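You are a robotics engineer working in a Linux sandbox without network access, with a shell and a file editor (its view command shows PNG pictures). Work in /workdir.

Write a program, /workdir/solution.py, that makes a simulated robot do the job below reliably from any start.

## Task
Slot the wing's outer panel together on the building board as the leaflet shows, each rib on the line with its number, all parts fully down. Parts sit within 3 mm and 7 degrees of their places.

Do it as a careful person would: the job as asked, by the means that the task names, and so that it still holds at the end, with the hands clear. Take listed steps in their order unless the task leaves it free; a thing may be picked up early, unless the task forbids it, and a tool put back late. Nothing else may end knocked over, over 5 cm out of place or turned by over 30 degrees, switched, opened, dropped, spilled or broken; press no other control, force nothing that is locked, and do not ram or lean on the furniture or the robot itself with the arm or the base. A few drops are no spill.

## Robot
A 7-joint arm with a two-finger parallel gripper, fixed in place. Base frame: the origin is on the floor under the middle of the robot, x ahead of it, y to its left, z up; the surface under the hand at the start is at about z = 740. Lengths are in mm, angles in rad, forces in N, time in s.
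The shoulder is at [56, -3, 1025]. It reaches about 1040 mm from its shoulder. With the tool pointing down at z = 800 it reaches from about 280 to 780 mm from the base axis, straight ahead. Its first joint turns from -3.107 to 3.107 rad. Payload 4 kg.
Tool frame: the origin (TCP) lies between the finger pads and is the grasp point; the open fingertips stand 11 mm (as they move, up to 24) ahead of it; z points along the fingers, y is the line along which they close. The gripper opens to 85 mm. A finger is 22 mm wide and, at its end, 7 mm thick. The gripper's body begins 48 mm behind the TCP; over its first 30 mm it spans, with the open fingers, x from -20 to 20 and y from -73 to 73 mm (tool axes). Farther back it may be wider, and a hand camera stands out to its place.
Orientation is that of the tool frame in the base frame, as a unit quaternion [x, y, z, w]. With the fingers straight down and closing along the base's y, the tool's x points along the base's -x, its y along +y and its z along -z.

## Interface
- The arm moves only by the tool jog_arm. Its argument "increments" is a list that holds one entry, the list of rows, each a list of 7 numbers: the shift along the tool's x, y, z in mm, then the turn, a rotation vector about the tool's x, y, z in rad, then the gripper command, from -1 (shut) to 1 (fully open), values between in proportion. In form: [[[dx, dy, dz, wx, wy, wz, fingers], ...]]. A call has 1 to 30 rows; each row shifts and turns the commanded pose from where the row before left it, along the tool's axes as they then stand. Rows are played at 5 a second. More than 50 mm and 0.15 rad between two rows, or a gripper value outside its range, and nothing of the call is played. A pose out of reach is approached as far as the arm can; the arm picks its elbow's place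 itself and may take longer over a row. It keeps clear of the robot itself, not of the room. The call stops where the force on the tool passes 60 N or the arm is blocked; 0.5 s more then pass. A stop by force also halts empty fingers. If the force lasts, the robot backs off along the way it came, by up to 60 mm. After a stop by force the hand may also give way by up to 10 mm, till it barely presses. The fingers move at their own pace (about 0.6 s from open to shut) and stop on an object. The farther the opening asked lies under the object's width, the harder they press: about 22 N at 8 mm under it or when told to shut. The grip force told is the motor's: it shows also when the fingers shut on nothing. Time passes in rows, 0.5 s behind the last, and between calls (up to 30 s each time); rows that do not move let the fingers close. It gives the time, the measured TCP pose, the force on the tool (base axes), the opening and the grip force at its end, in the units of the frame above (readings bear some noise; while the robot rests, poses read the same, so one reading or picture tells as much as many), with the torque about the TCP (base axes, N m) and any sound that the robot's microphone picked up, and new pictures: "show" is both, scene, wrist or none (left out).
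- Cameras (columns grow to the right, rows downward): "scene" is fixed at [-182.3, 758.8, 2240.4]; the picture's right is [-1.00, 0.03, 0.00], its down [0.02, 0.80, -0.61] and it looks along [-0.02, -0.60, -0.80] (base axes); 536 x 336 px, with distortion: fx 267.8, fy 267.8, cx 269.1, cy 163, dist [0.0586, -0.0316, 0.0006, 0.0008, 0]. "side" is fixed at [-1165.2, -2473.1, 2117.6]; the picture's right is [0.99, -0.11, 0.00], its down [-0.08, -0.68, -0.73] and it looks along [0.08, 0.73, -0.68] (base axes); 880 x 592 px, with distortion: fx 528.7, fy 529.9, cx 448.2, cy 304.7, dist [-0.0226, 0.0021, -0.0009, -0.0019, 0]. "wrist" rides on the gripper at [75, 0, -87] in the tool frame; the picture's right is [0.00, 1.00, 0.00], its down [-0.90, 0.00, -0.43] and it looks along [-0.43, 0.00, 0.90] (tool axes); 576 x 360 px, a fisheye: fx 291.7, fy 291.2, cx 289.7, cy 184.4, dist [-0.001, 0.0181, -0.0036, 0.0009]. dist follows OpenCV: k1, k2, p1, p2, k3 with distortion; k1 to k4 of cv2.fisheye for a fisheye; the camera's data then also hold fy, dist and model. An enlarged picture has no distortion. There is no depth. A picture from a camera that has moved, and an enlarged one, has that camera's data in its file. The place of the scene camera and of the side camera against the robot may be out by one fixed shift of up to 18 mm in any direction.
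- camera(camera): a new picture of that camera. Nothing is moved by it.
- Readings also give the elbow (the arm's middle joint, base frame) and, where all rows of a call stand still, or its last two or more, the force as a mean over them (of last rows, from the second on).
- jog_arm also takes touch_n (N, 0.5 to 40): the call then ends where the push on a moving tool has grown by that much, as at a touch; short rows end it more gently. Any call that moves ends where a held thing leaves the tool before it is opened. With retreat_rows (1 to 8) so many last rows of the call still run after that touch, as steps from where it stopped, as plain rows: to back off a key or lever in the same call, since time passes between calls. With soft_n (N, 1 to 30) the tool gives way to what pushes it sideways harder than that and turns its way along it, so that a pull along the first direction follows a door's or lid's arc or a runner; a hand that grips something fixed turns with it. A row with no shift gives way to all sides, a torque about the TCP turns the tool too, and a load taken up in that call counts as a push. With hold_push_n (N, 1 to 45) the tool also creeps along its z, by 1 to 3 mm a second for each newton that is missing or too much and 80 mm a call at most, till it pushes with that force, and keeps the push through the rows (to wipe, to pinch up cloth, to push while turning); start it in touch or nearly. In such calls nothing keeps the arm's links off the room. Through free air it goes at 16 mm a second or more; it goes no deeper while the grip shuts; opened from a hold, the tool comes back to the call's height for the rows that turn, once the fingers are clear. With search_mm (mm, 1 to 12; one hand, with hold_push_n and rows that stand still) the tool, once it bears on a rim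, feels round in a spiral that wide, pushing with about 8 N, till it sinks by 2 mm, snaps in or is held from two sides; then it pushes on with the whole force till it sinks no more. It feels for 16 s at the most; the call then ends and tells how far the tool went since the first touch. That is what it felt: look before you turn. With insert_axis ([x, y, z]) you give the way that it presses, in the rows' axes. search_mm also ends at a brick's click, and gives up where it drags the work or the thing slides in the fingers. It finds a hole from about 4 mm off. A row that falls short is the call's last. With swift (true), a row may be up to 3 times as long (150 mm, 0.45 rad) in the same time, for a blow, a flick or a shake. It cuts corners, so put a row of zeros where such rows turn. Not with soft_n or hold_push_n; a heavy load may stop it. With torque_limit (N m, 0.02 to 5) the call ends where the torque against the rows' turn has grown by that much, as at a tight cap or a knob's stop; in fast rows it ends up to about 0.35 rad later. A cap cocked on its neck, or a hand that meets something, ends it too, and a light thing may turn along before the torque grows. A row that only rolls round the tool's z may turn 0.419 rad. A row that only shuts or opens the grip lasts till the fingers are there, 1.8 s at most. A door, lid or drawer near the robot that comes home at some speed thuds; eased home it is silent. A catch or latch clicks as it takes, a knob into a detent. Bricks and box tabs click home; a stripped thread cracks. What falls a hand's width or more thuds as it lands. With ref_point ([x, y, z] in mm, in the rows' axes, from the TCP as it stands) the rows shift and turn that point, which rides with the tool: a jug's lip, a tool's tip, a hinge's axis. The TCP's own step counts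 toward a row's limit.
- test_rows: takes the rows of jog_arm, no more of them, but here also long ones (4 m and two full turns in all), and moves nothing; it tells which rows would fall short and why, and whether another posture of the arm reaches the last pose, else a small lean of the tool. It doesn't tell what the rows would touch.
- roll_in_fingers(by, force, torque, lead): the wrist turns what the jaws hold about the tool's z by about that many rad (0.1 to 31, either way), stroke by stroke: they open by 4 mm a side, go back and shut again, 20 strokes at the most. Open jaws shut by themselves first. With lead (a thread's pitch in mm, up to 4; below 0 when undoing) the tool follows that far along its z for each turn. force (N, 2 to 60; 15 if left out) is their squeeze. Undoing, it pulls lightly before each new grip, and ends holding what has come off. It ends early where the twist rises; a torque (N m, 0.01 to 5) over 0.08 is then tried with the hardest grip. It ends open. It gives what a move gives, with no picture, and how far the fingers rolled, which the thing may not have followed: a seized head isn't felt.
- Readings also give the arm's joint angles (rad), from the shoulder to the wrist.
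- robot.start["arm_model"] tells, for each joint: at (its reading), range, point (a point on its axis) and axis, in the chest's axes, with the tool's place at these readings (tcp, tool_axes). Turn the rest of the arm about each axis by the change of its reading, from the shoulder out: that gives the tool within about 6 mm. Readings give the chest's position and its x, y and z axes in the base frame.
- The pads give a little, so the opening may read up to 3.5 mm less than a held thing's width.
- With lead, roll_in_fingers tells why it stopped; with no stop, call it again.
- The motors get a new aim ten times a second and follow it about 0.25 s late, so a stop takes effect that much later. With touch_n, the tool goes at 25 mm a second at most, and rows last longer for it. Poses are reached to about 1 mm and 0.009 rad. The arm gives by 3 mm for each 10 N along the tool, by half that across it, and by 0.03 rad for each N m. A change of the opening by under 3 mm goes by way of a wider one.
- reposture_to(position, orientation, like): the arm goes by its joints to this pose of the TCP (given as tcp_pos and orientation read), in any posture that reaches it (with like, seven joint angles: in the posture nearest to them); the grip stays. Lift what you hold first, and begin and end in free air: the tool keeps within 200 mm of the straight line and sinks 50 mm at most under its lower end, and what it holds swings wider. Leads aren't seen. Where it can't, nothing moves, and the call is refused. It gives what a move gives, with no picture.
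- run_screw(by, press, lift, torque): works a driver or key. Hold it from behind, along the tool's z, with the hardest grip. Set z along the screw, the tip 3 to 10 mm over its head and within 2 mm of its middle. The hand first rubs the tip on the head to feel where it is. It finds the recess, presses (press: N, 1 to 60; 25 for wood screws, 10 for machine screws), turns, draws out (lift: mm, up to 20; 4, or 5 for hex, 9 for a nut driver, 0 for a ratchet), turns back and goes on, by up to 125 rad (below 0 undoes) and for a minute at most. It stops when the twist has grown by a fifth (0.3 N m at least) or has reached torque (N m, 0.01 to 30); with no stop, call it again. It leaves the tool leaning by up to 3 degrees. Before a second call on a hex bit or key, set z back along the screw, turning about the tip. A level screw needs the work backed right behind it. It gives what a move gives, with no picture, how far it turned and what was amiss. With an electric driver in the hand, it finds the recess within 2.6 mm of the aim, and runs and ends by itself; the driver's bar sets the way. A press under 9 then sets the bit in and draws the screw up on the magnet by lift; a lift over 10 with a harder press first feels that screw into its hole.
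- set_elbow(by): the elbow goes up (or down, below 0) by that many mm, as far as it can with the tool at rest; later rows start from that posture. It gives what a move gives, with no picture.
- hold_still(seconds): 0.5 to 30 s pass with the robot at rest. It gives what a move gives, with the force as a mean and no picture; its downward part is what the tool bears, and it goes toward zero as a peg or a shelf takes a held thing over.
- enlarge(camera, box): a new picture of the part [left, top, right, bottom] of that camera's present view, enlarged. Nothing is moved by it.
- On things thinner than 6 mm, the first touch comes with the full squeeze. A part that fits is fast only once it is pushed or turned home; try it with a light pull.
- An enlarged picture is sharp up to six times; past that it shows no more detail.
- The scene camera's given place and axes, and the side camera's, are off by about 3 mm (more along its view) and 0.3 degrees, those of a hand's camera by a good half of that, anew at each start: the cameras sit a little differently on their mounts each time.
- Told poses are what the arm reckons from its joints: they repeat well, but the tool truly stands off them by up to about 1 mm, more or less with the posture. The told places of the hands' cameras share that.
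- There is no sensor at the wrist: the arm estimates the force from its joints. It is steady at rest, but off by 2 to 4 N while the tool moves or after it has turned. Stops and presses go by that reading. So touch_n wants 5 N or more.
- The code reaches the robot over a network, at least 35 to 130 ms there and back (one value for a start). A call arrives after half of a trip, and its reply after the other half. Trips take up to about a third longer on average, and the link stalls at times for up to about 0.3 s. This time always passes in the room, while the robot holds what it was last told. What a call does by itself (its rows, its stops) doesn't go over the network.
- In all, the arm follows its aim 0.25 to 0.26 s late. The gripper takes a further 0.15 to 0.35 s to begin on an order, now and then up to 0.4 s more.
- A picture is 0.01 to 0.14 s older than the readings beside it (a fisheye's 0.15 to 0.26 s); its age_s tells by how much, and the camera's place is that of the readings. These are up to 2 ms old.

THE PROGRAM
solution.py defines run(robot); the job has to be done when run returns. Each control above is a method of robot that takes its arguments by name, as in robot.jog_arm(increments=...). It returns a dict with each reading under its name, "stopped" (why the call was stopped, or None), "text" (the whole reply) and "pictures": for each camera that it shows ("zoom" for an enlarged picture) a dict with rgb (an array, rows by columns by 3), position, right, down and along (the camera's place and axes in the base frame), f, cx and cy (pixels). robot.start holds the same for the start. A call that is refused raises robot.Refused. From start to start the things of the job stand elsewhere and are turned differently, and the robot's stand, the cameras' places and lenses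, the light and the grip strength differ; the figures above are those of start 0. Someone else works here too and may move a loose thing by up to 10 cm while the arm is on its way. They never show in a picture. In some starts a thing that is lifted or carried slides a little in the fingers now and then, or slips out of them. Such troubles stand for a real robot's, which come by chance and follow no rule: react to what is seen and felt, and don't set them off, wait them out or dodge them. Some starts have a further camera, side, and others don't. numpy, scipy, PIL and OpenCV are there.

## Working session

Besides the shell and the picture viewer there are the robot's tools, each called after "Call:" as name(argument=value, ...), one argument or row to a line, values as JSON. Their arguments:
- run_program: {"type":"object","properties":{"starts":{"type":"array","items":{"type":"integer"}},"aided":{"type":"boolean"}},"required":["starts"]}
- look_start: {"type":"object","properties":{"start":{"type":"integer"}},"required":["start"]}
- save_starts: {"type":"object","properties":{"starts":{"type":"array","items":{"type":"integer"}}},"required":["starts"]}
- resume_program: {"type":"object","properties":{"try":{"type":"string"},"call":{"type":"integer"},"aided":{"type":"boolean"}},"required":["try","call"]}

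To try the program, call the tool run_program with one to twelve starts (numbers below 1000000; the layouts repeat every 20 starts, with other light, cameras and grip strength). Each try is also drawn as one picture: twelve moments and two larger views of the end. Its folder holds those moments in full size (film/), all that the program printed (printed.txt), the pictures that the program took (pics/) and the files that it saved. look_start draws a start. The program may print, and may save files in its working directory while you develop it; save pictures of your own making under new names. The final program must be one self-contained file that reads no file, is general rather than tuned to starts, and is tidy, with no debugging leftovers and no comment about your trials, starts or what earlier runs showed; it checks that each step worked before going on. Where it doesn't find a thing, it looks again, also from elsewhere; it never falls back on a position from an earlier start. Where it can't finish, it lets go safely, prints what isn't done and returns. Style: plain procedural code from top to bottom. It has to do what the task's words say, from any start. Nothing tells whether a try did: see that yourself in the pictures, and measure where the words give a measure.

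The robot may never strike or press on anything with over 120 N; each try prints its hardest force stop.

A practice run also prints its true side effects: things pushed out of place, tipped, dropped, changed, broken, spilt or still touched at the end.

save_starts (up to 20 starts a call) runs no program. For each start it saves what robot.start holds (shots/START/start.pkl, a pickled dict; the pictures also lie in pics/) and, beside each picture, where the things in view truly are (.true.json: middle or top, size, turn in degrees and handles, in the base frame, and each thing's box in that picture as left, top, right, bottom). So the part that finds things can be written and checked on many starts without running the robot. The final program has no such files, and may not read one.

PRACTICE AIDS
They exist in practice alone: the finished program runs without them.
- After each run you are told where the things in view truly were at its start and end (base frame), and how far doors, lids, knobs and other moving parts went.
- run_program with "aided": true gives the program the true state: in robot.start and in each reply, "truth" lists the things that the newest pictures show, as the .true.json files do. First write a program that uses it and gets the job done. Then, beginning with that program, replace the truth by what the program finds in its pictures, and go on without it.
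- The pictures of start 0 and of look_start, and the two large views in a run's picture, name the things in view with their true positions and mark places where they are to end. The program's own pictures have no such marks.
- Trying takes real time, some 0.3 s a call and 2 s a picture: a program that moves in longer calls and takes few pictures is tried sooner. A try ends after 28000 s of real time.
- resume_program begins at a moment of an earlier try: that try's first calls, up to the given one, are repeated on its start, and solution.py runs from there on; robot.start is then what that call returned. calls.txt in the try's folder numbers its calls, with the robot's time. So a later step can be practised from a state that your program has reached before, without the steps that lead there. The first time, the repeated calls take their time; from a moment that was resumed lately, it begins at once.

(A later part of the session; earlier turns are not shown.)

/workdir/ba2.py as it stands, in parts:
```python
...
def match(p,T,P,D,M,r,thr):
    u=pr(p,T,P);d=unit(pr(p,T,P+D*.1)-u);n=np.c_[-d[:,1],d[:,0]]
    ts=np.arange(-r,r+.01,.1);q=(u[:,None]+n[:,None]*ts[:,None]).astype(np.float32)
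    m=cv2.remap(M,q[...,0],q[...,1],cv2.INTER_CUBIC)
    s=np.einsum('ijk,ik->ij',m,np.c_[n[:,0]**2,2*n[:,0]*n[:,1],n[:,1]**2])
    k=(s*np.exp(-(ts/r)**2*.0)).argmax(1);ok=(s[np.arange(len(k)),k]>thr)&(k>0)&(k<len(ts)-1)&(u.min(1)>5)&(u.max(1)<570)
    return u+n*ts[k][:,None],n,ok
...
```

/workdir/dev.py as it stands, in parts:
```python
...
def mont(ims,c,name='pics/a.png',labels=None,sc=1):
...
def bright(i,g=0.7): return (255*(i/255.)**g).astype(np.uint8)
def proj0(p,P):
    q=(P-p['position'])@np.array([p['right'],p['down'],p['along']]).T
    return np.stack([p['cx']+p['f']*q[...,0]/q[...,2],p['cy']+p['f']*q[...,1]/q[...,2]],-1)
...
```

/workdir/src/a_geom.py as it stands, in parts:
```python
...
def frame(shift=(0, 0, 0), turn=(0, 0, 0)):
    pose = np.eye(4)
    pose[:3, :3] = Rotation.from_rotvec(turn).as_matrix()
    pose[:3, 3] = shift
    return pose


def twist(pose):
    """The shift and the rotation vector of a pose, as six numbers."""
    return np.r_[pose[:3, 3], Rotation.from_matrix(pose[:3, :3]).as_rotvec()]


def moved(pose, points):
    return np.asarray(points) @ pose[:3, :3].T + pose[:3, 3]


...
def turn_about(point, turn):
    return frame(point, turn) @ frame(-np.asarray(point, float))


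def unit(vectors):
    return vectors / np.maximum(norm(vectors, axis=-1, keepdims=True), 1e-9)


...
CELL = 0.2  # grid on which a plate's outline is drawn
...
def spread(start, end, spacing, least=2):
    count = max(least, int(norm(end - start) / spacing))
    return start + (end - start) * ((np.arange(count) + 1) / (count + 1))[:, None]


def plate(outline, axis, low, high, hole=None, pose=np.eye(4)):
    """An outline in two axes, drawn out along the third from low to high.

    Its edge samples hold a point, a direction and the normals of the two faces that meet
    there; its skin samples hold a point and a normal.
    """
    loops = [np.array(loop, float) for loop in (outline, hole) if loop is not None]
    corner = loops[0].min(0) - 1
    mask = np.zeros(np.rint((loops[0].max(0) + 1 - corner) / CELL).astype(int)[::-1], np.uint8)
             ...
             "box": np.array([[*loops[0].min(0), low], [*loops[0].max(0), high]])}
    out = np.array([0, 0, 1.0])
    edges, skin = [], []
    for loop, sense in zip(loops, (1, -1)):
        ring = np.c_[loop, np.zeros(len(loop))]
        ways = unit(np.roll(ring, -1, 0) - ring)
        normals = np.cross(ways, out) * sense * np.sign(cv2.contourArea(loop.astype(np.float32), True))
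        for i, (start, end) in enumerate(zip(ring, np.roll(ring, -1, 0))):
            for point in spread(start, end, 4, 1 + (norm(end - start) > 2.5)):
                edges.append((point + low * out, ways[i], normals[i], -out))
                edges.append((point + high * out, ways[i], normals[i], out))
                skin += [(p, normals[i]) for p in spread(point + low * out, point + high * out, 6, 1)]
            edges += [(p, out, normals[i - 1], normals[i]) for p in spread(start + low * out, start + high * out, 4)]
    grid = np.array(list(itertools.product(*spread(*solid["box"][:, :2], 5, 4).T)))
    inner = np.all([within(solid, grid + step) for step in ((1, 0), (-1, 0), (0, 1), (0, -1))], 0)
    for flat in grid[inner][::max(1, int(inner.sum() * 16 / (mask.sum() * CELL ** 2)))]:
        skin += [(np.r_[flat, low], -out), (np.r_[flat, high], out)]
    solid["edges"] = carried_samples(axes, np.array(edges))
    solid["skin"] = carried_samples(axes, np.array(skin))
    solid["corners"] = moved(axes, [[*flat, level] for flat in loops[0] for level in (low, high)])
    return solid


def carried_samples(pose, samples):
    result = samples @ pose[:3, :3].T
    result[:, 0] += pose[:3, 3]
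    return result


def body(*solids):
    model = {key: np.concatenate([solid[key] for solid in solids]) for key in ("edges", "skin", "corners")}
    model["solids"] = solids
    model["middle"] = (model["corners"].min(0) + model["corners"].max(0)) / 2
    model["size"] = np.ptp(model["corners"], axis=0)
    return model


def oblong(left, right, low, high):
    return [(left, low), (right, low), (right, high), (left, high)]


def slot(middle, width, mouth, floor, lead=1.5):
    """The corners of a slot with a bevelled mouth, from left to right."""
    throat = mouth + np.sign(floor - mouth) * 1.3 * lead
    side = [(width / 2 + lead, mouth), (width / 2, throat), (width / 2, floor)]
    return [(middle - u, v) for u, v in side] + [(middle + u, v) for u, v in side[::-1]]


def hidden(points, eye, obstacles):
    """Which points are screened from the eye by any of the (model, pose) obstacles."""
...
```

View /workdir/pics/a.png

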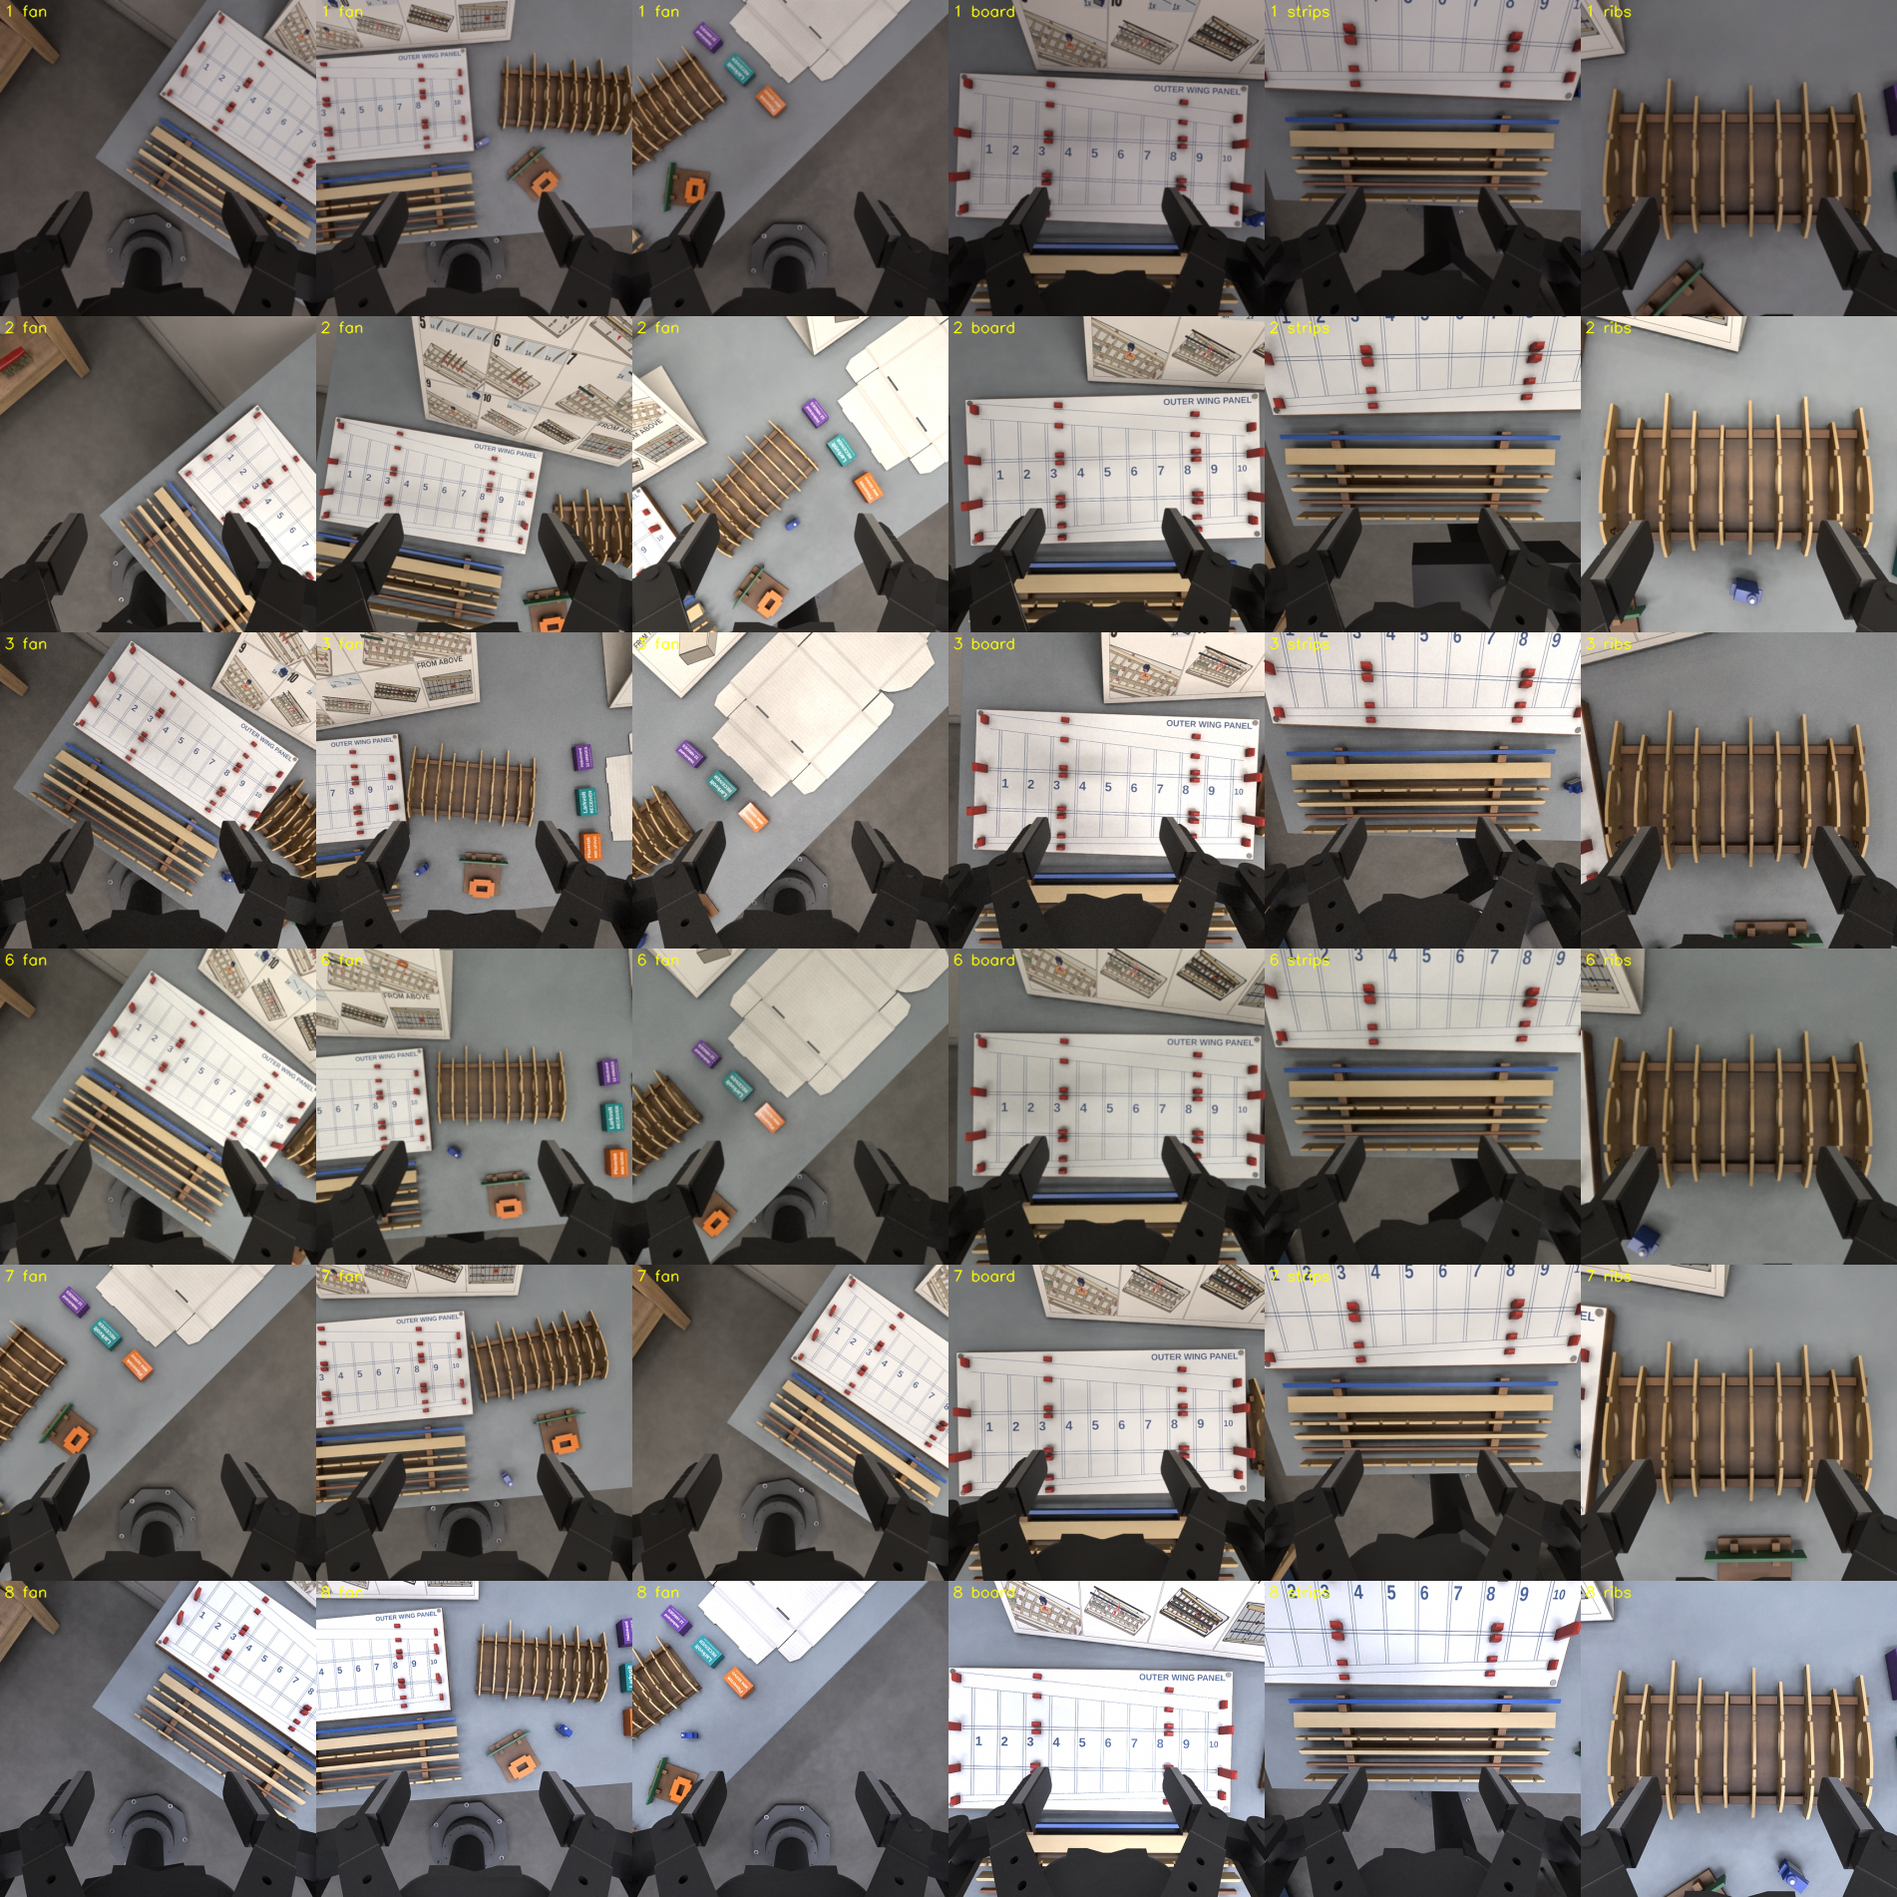

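View /workdir/pics/b.png

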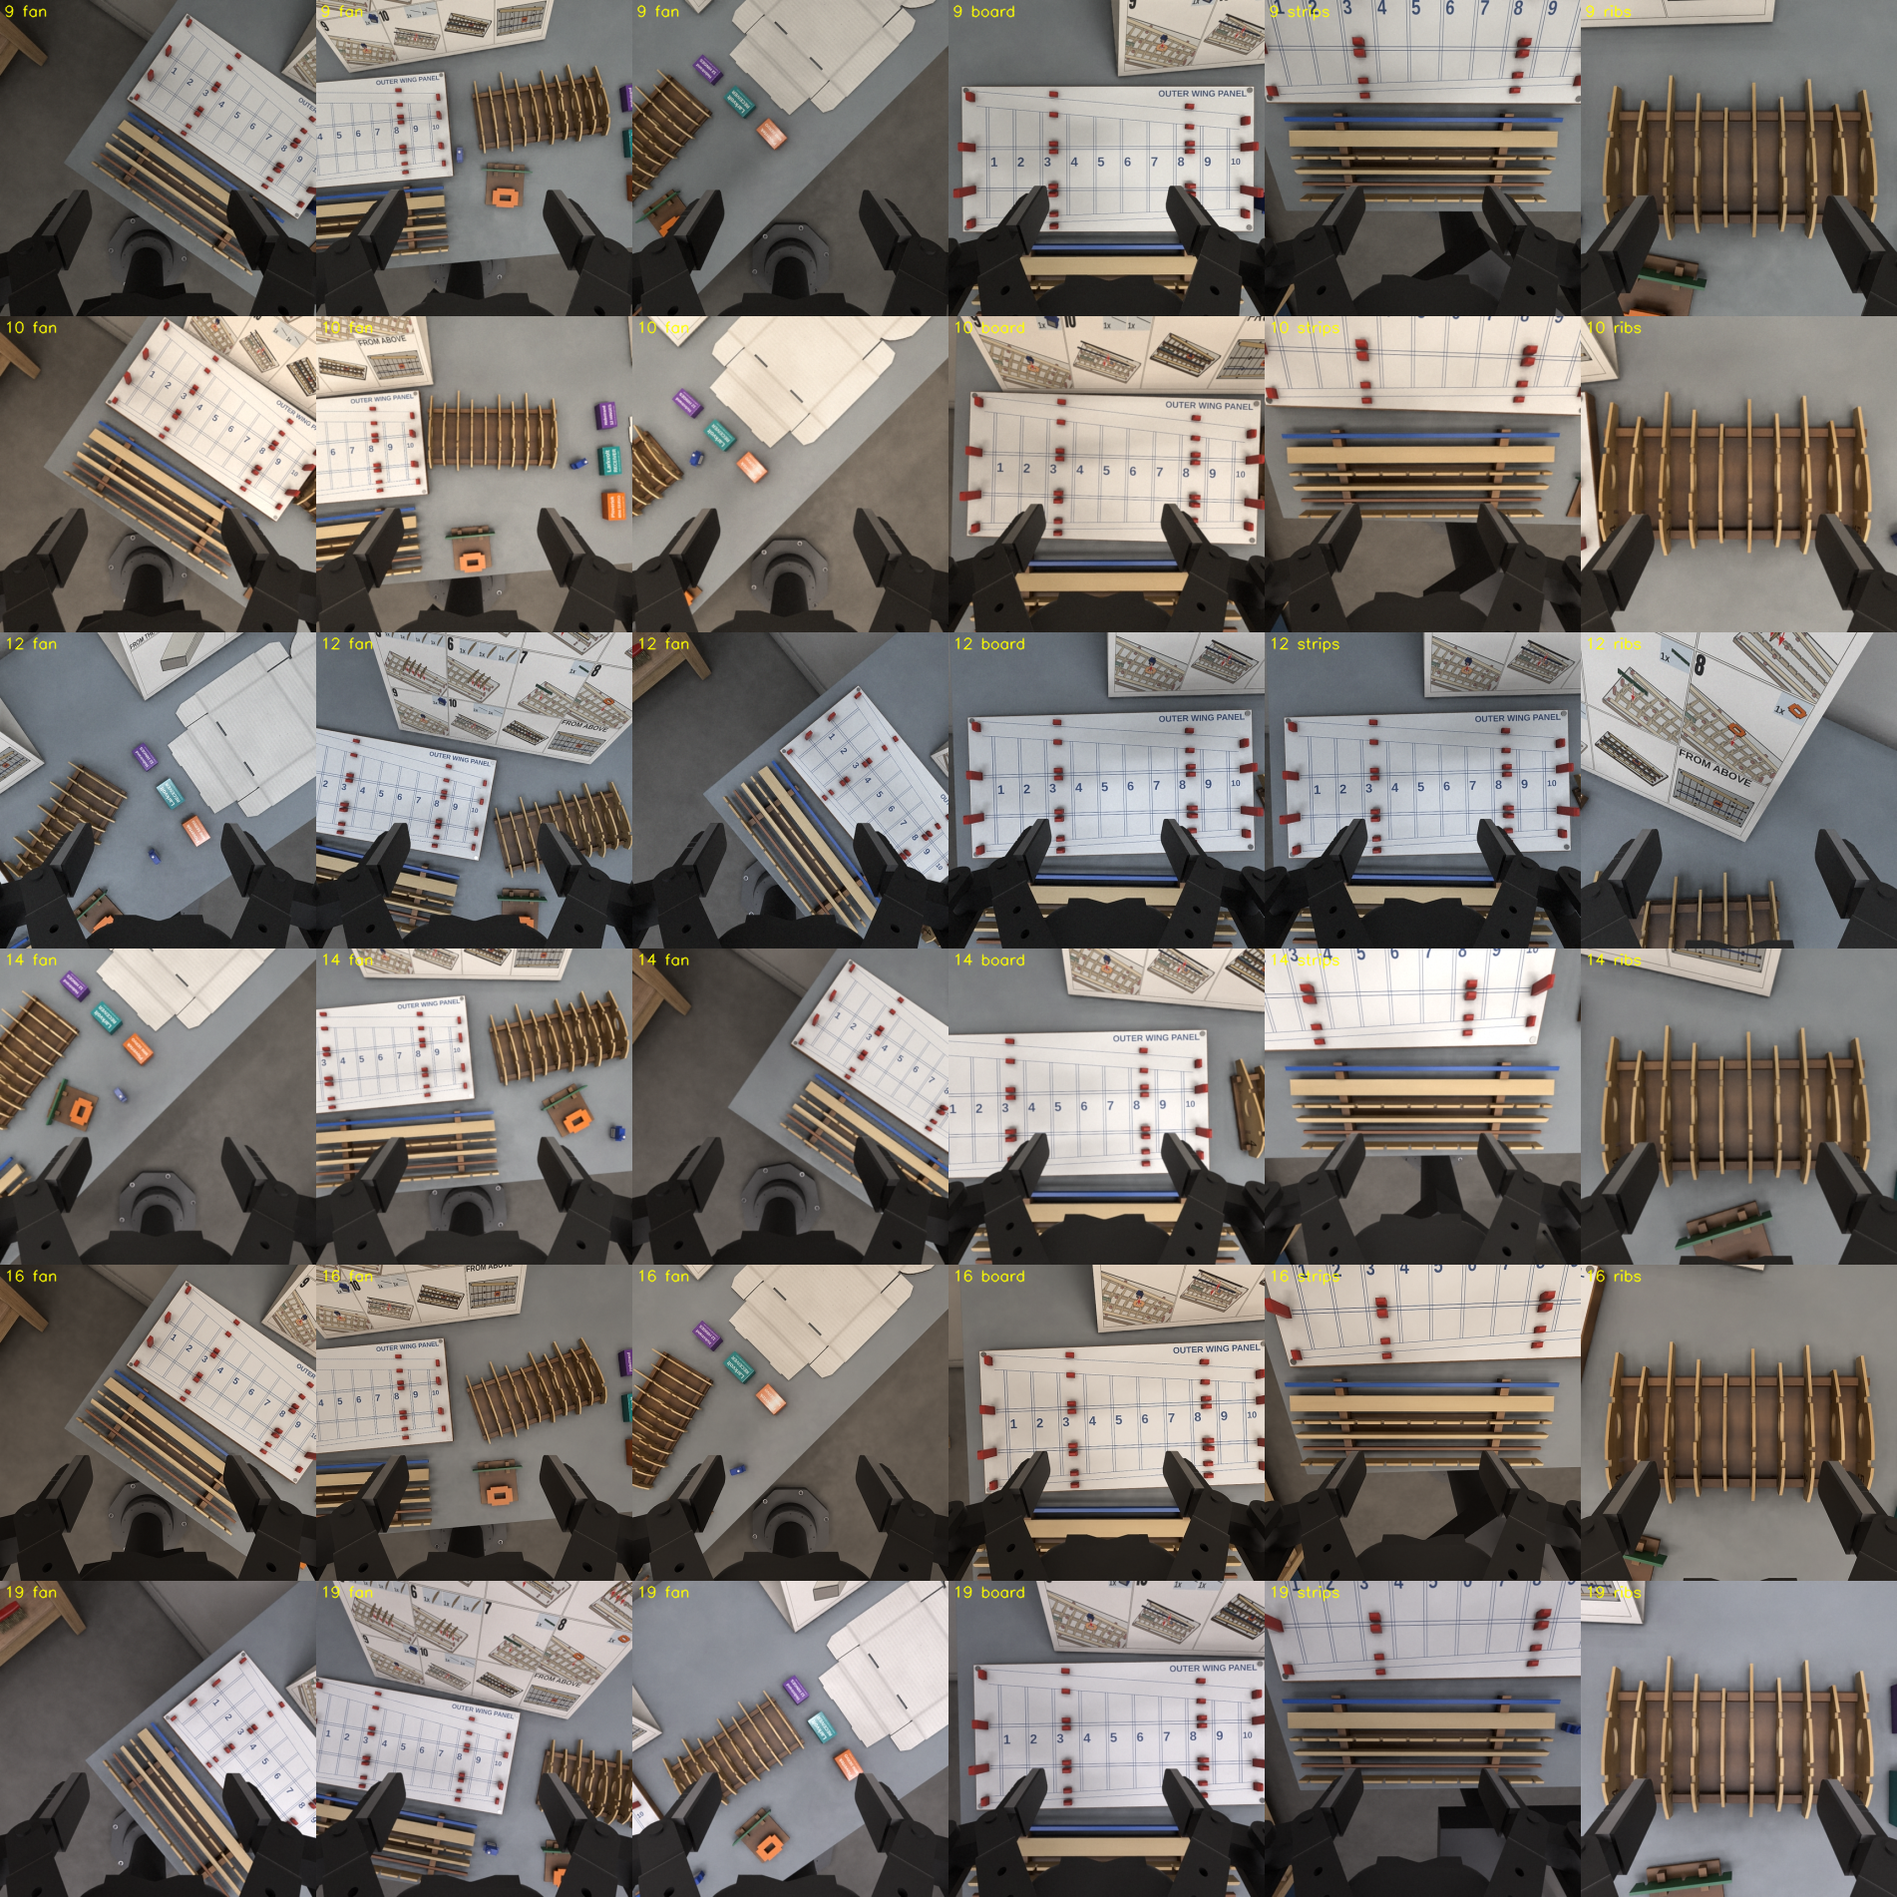

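```bash
cd /workdir && cat > src/b_kit.py <<'E'

# ---------------------------------------------------------------- the kit

TABLE = 740.0
RIB_LINES = -180 + 40.0 * np.arange(10)
REAR = 62.0
LEADING = frame((0, -42.12, 0), (0, 0, 0.0347))
TRAILING = frame((0, 118.53, 0), (0, 0, -0.0898))
# A paint is a hue and its spread in degrees, and the saturation at which it fully counts.
WOOD, BROWN, RED = (38, 11, 0.25), (20, 11, 0.3), (2, 11, 0.5)
GREEN, ORANGE, BLUE = (135, 35, 0.25), (23, 11, 0.6), (224, 18, 0.4)


def spar(height):
    slots = [corner for x in RIB_LINES for corner in slot(x, 3.8, height, height / 2)]
    return body(plate([(-196, 0), (-196, height), *slots, (196, height), (196, 0)], 1, -2, 2))


def strip(section, length):
    return body(plate(section, 0, -length / 2, length / 2))


def rib(number):
    nose, tail = -44.09 + 1.39 * number, 126.2 - 3.6 * number
    top = [(nose, 13), (0.68 * nose, 22), (0.32 * nose, 27.3), (-3.9, 28.4), (-3.4, 27.7), (-3.4, 23),
           (3.4, 23), (3.4, 27.7), (4.4, 29), *(slot(14, 3.8, 29, 19, 1) if number <= 3 else []), (20, 29)]
    top += [(21.6, 27.5), (21.6, 20.5), (50.4, 20.5), (50.4, 24)] if number in (6, 7) else [(40, 26)]
    top += [(58.2, 22.4), (59.1, 21.2), (59.1, 16.5), (64.9, 16.5), (64.9, 20.9), (tail, 9.5)]
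    bottom = [(nose, 0), *slot(0, 4.8, 0, 9), *slot(REAR, 4.8, 0, 6), (tail, 0)]
    hole = [(36 + 13.6 * np.cos(a), 11 + 5.5 * np.sin(a)) for a in np.arange(12) * np.pi / 6]
    return body(plate(top + bottom[::-1], 1, -1.5, 1.5, hole))


def brace():
    slots = [corner for x in (-40, 0, 40) for corner in slot(x, 3.8, 0, 6)]
    return body(plate([(-52, 16), (-52, 0), *slots, (52, 0), (52, 16)], 1, -1.5, 1.5))


def tray():
    half = np.array([(18.1, -19), (18.1, -14), (26, -14), (26, 14), (18.1, 14), (18.1, 19)])
    return body(plate([*half, *-half], 2, 0, 3, oblong(-11.8, 11.8, -6.3, 6.3)))


def servo():
    ring = np.array([(np.cos(a), np.sin(a)) for a in np.arange(12) * np.pi / 6])
    return body(plate(oblong(-11.5, 11.5, -6, 6), 2, 1, 26), plate(oblong(-16, 16, -6, 6), 2, 16, 18),
                plate(5.6 * ring + (5.5, 0), 2, 26, 28.5), plate(2.35 * ring + (5.5, 0), 2, 28.5, 31))


def building_board():
    """The board's red blocks, and its printed lines as ink samples."""
    blocks = []
    for line, apart, height, end, stop in ((frame(), 5.78, 8, 200.1, 28), (frame((0, REAR, 0)), 5.78, 5, 200.1, 21),
                                           (LEADING, 8.91, 4, 200.7, 7), (TRAILING, 14.9, 3, 201.4, 7)):
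        places = [((x / line[0, 0], side * apart, 0), 0, height) for x in (-80, 120) for side in (-1, 1)]
        places += [((side * end, 0, 0), np.pi / 2, stop) for side in (-1, 1)]
        for place, yaw, tall in places:
            pose = line @ frame(place, (0, 0, yaw))
            blocks += [plate(oblong(-6, 6, -3.5, 3.5), 2, 0, tall, pose=pose),
                       plate(oblong(-4, 4, -1.5, 1.5), 2, tall + 3.8, tall + 4, pose=pose)]
    lines = [((0.993 * x + side, -28, 0), (0.993 * x + side, 88, 0)) for x in RIB_LINES for side in (-1.87, 1.87)]
    lines += [((-192, y, 0), (192, y, 0)) for y in (-1.43, 2.52, 59.72, 63.91)]
    ink = [(point, unit(end - start), (0, 0, 1), (0, 0, 0)) for start, end in np.array(lines)
           for point in spread(start, end, 4)]
    return {**body(*blocks), "ink": np.array(ink)}


def hand_shape(gap):
    """The gripper in the tool's frame, a little oversize, as far as it blocks the camera's view."""
    inner, tip = gap / 2 - 0.3, finger_reach(gap) + 0.5
    finger = np.array([(inner, tip), (inner + 8, tip), (inner + 16, tip - 10), (inner + 16, tip - 40), (inner, tip - 40)])
    links = np.array([(inner + 1, tip - 34), (inner + 24, tip - 28), (inner + 42, tip - 50), (75, -90), (4, -90), (4, -60)])
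    return body(*(plate(outline * (side, 1), 0, -half, half, spacing=200)
                  for outline, half in ((finger, 12.5), (links, 21)) for side in (-1, 1)),
                plate(oblong(-45, 45, -90, -54), 0, -32, 32, spacing=200))


def finger_reach(gap):
    """How far the fingertips stand ahead of the TCP at this opening."""
    return np.interp(gap, (0, 13, 28, 43, 64, 85), (24.3, 24.7, 24.1, 22.5, 18.3, 11.3))
E
python3 - <<'E'
import re
s=open('/workdir/src/a_geom.py').read()
s=s.replace("def plate(outline, axis, low, high, hole=None, pose=np.eye(4)):","def plate(outline, axis, low, high, hole=None, pose=np.eye(4), spacing=4):")
s=s.replace("spread(start, end, 4, 1 + (norm","spread(start, end, spacing, 1 + (norm")
s=s.replace("point + high * out, 6, 1)]","point + high * out, spacing, 1)]")
s=s.replace("edges += [(p, out, normals[i - 1], normals[i]) for p in spread(start + low * out, start + high * out, 4)]","edges += [(p, out, normals[i - 1], normals[i])\n                      for p in spread(start + low * out, start + high * out, spacing)]")
s=s.replace('''    grid = np.array(list(itertools.product(*spread(*solid["box"][:, :2], 5, 4).T)))
''','''    grid = np.array(list(itertools.product(*(spread(*solid["box"][:, [a]], spacing)[:, 0] for a in (0, 1)))))
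''')
s=s.replace("for flat in grid[inner][::max(1, int(inner.sum() * 16 / (mask.sum() * CELL ** 2)))]:","for flat in grid[inner]:")
open('/workdir/src/a_geom.py','w').write(s)
E
cat > src/c_see.py <<'E'


# ---------------------------------------------------------------- seeing

MOUNT = frame((75, 0, -87.1), (0, -0.4445, 0)) @ frame(turn=(0, 0, np.pi / 2))  # the hand camera on the tool


def camera_pose(picture):
    axes = np.column_stack([picture[key] for key in ("right", "down", "along")])
    return frame(picture["position"], Rotation.from_matrix(axes).as_rotvec())


def white_of(pictures):
    """The camera's colour cast, from the brighter and paler part of its pictures."""
    pixels = np.concatenate([picture["rgb"][::4, ::4].reshape(-1, 3) for picture in pictures]) + 1.0
    pixels = pixels[(pixels.max(1) < 252) & (pixels.min(1) > 0.7 * pixels.max(1))]
    pixels = pixels[pixels.sum(1) >= np.percentile(pixels.sum(1), 60)]
    return np.median(pixels / pixels.mean(1, keepdims=True), axis=0)


def make_view(picture, eye, white, screens):
    """A picture with its camera, its maps of edges, ink lines and colours, and what blocks it."""
    rgb = cv2.GaussianBlur((picture["rgb"] / white).astype(np.float32), (0, 0), 0.8)
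    level = cv2.GaussianBlur(rgb.mean(2), (0, 0), 8) + 30
    dx, dy = (cv2.Sobel(rgb, -1, *order, scale=1 / 8) / level[..., None] for order in ((1, 0), (0, 1)))
    xx, xy, yy = (dx * dx).mean(2), (dx * dy).mean(2), (dy * dy).mean(2)
    faint = max(0.008 ** 2, 5 * np.median(xx + yy))
    red = cv2.GaussianBlur(rgb[..., 0], (0, 0), max(0.7, picture["f"] / 600))
    ink = np.dstack([cv2.Sobel(red, -1, *order) / level for order in ((2, 0), (1, 1), (0, 2))])
    return {"eye": eye, "f": picture["f"], "centre": np.array([picture["cx"], picture["cy"]]),
            "size": np.array(rgb.shape[1::-1]), "screens": screens,
            "edges": np.dstack([xx, xy, yy]) / faint,
            "ink": ink / max(0.015, 5 * np.median(abs(ink))),
            "grain": np.dstack([xx - yy, 2 * xy]) / (xx + yy + 4 * faint)[..., None],
            "hsv": cv2.cvtColor(rgb + 8, cv2.COLOR_RGB2HSV)}


def likeness(view, paint):
    hue, spread_of_hue, saturation = paint
    off = ((view["hsv"][..., 0] - hue + 180) % 360 - 180) / spread_of_hue
    return np.exp(-0.5 * off ** 2) * (2 * view["hsv"][..., 1] / saturation - 1).clip(0, 1)


def to_pixels(view, points):
    """Pixels of points that are given in the camera's frame."""
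    return view["centre"] + view["f"] * points[..., :2] / np.maximum(points[..., 2:], 1)


def values_at(image, pixels, method=cv2.INTER_LINEAR):
    return cv2.remap(image, pixels.astype(np.float32), None, method)


def in_sight(samples, pose, view, obstacles):
    """Those edge or ink samples of a model that should show in the view."""
    placed = carried_samples(pose, samples)
    eye = view["eye"][:3, 3]
    facing = np.einsum("ijk,ik->ij", placed[:, 2:], unit(eye - placed[:, 0]))
    sharp = (samples[:, 2] * samples[:, 3]).sum(1) < 0.7
    pixels = to_pixels(view, moved(inv(view["eye"]), placed[:, 0]))
    shown = (facing.max(1) > 0.05) & (sharp | (facing.min(1) < 0)) & ((pixels > 4) & (pixels < view["size"] - 5)).all(1)
    clear = placed[shown, 0] + 0.4 * unit(placed[shown, 2] + placed[shown, 3])
    return samples[shown][~hidden(clear, eye, [*obstacles, *view["screens"]])]


def edge_offsets(samples, pose, view, kind, reach):
    """How far each sample lies from the nearest clear line of the picture.

    Gives rows that tell how a twist of the model shifts the sample, the offsets in mm (NaN
    where there is no line) and their uncertainty, in multiples of which the reach is given.
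    """
    to_camera = inv(view["eye"]) @ pose
    points = samples[:, 0]
    rays = points - inv(to_camera)[:3, 3]
    across = unit(np.cross(rays, samples[:, 1]))
    noise = np.hypot(0.12, 0.4 * norm(rays, axis=1) / view["f"])
    steps = np.linspace(-1, 1, 61)
    probes = points[:, None] + (reach * noise[:, None] * steps)[..., None] * across[:, None]
    nx, ny = unit(across @ to_camera[:2, :3].T).T
    tensors = values_at(view[kind], to_pixels(view, moved(to_camera, probes)), cv2.INTER_CUBIC)
    strength = np.einsum("ijk,ik->ij", tensors, np.c_[nx * nx, 2 * nx * ny, ny * ny])
    middle = strength[:, 1:-1]
    peaks = (middle > strength[:, :-2]) & (middle >= strength[:, 2:]) & (middle > 1)
    peaks &= middle > 0.7 * (tensors[:, 1:-1, 0] + tensors[:, 1:-1, 2])
    merit = peaks * np.log1p(abs(middle)) * np.exp(-1.5 * steps[1:-1] ** 2)
    offsets = np.where(peaks.any(1), reach * noise * steps[1:-1][merit.argmax(1)], np.nan)
    return np.c_[across, np.cross(points, across)], offsets, noise


def fit(model, pose, views, obstacles, freedom, pivot=(0, 0, 0), reaches=(8, 6, 4, 3)):
    """Refines a pose on the edges in the views. Gives it with the share of edges that agree.

    freedom is the pose's uncertainty along and about the model's axes through the pivot.
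    """
    start, change = pose, np.zeros(6)
    shown = [(in_sight(model[kind], pose, view, [(model, pose), *obstacles]), view, kind)
             for view in views for kind in ("edges", "ink") if kind in model]
    shown = [entry for entry in shown if len(entry[0])]
    if sum(len(entry[0]) for entry in shown) < 8:
        return pose, 0.0
    for reach in reaches:
        found = [edge_offsets(samples, pose, view, kind, reach) for samples, view, kind in shown]
        rows, offsets, noise = (np.concatenate(column) for column in zip(*found))
        rows[:, 3:] -= np.cross(pivot, rows[:, :3])
        rows, misses = rows / noise[:, None], np.nan_to_num(offsets / noise, nan=1e3)
        prior, step = np.diag(3 / np.square(freedom)), np.zeros(6)
        for scale in (reach, reach / 2, reach / 2, reach / 3):
            weights = 1 / (1 + ((misses - rows @ step) / scale) ** 2) ** 2
            step = np.linalg.solve((rows.T * weights) @ rows + prior, (rows.T * weights) @ misses - prior @ change)
        change += step
        pose = start @ frame(change[:3]) @ turn_about(pivot, change[3:])
    return pose, float(np.mean(abs(misses - rows @ step) < 2))
E
cat > build.sh <<'E'
#!/bin/bash
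cd /workdir; cat src/[a-y]_*.py > core.py
E
chmod +x build.sh; ./build.sh
cat > dv.py <<'E'
from dev import *
from core import *
import core,time
np.set_printoptions(suppress=True,precision=2,linewidth=180)
def tool_of(r): return frame(r['tcp_pos'],Rotation.from_quat(r['orientation']).as_rotvec())
def tw(T): return twist(T)*[1,1,1,1e3,1e3,1e3]
def draw(img,view,model,pose,obst=(),col=(0,255,0),sc=1):
    for kind in('edges','ink'):
        if kind not in model: continue
        s=in_sight(model[kind],pose,view,[(model,pose),*obst]);T=inv(view['eye'])@pose
        a=to_pixels(view,moved(T,s[:,0]-.5*s[:,1]));b=to_pixels(view,moved(T,s[:,0]+.5*s[:,1]))
        for p,q in zip(a,b): cv2.line(img,tuple(np.rint(((p+.5)*sc-.5)*16).astype(int).tolist()),tuple(np.rint(((q+.5)*sc-.5)*16).astype(int).tolist()),col,1,cv2.LINE_AA,4)
    return img
def up(rgb,sc,g=.75): return np.ascontiguousarray(cv2.resize(bright(rgb,g),None,fx=sc,fy=sc,interpolation=cv2.INTER_CUBIC))
E
cat > v2.py <<'E'
from dv import *
L=pickle.load(open('runs/006_start0/log.pkl','rb'));H,B=pickle.load(open('cal0.pkl','rb'))
ims=[];lab=[]
for t,p,r in L+pickle.load(open('runs/007_start6/log.pkl','rb'))[3:4]:
    print(t,p['f'],r['finger_gap'])
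    if p['f']>700: continue
    eye=camera_pose(p)@H;tool=camera_pose(p)@inv(MOUNT)
    t0=time.time();h=hand_shape(r['finger_gap']);print(time.time()-t0)
    g=np.stack(np.meshgrid(np.arange(0,576,4),np.arange(0,576,4)),-1).reshape(-1,2)
    P=moved(eye,np.c_[(g-[p['cx'],p['cy']])/p['f'],np.ones(len(g))]*200)
    m=hidden(P,eye[:3,3],[(h,tool)]).reshape(144,144).astype(np.uint8);print(time.time()-t0)
    im=up(p['rgb'],1,.5);c,_=cv2.findContours(cv2.resize(m,(576,576),interpolation=0),cv2.RETR_LIST,1);cv2.drawContours(im,c,-1,(0,255,0))
    ims.append(im);lab.append(t)
mont(ims,3,labels=lab,sc=.8)
E
python3 v2.py
```

```text
finger 441.5 85.1
0.005666971206665039
0.03669142723083496
finger 922.9 42.9
finger 922.9 12.9
finger 922.9 0.0
touch 400.7 0.0
0.0049381256103515625
0.028354406356811523
board 296.4 85.2
0.004934072494506836
0.027489900588989258
```

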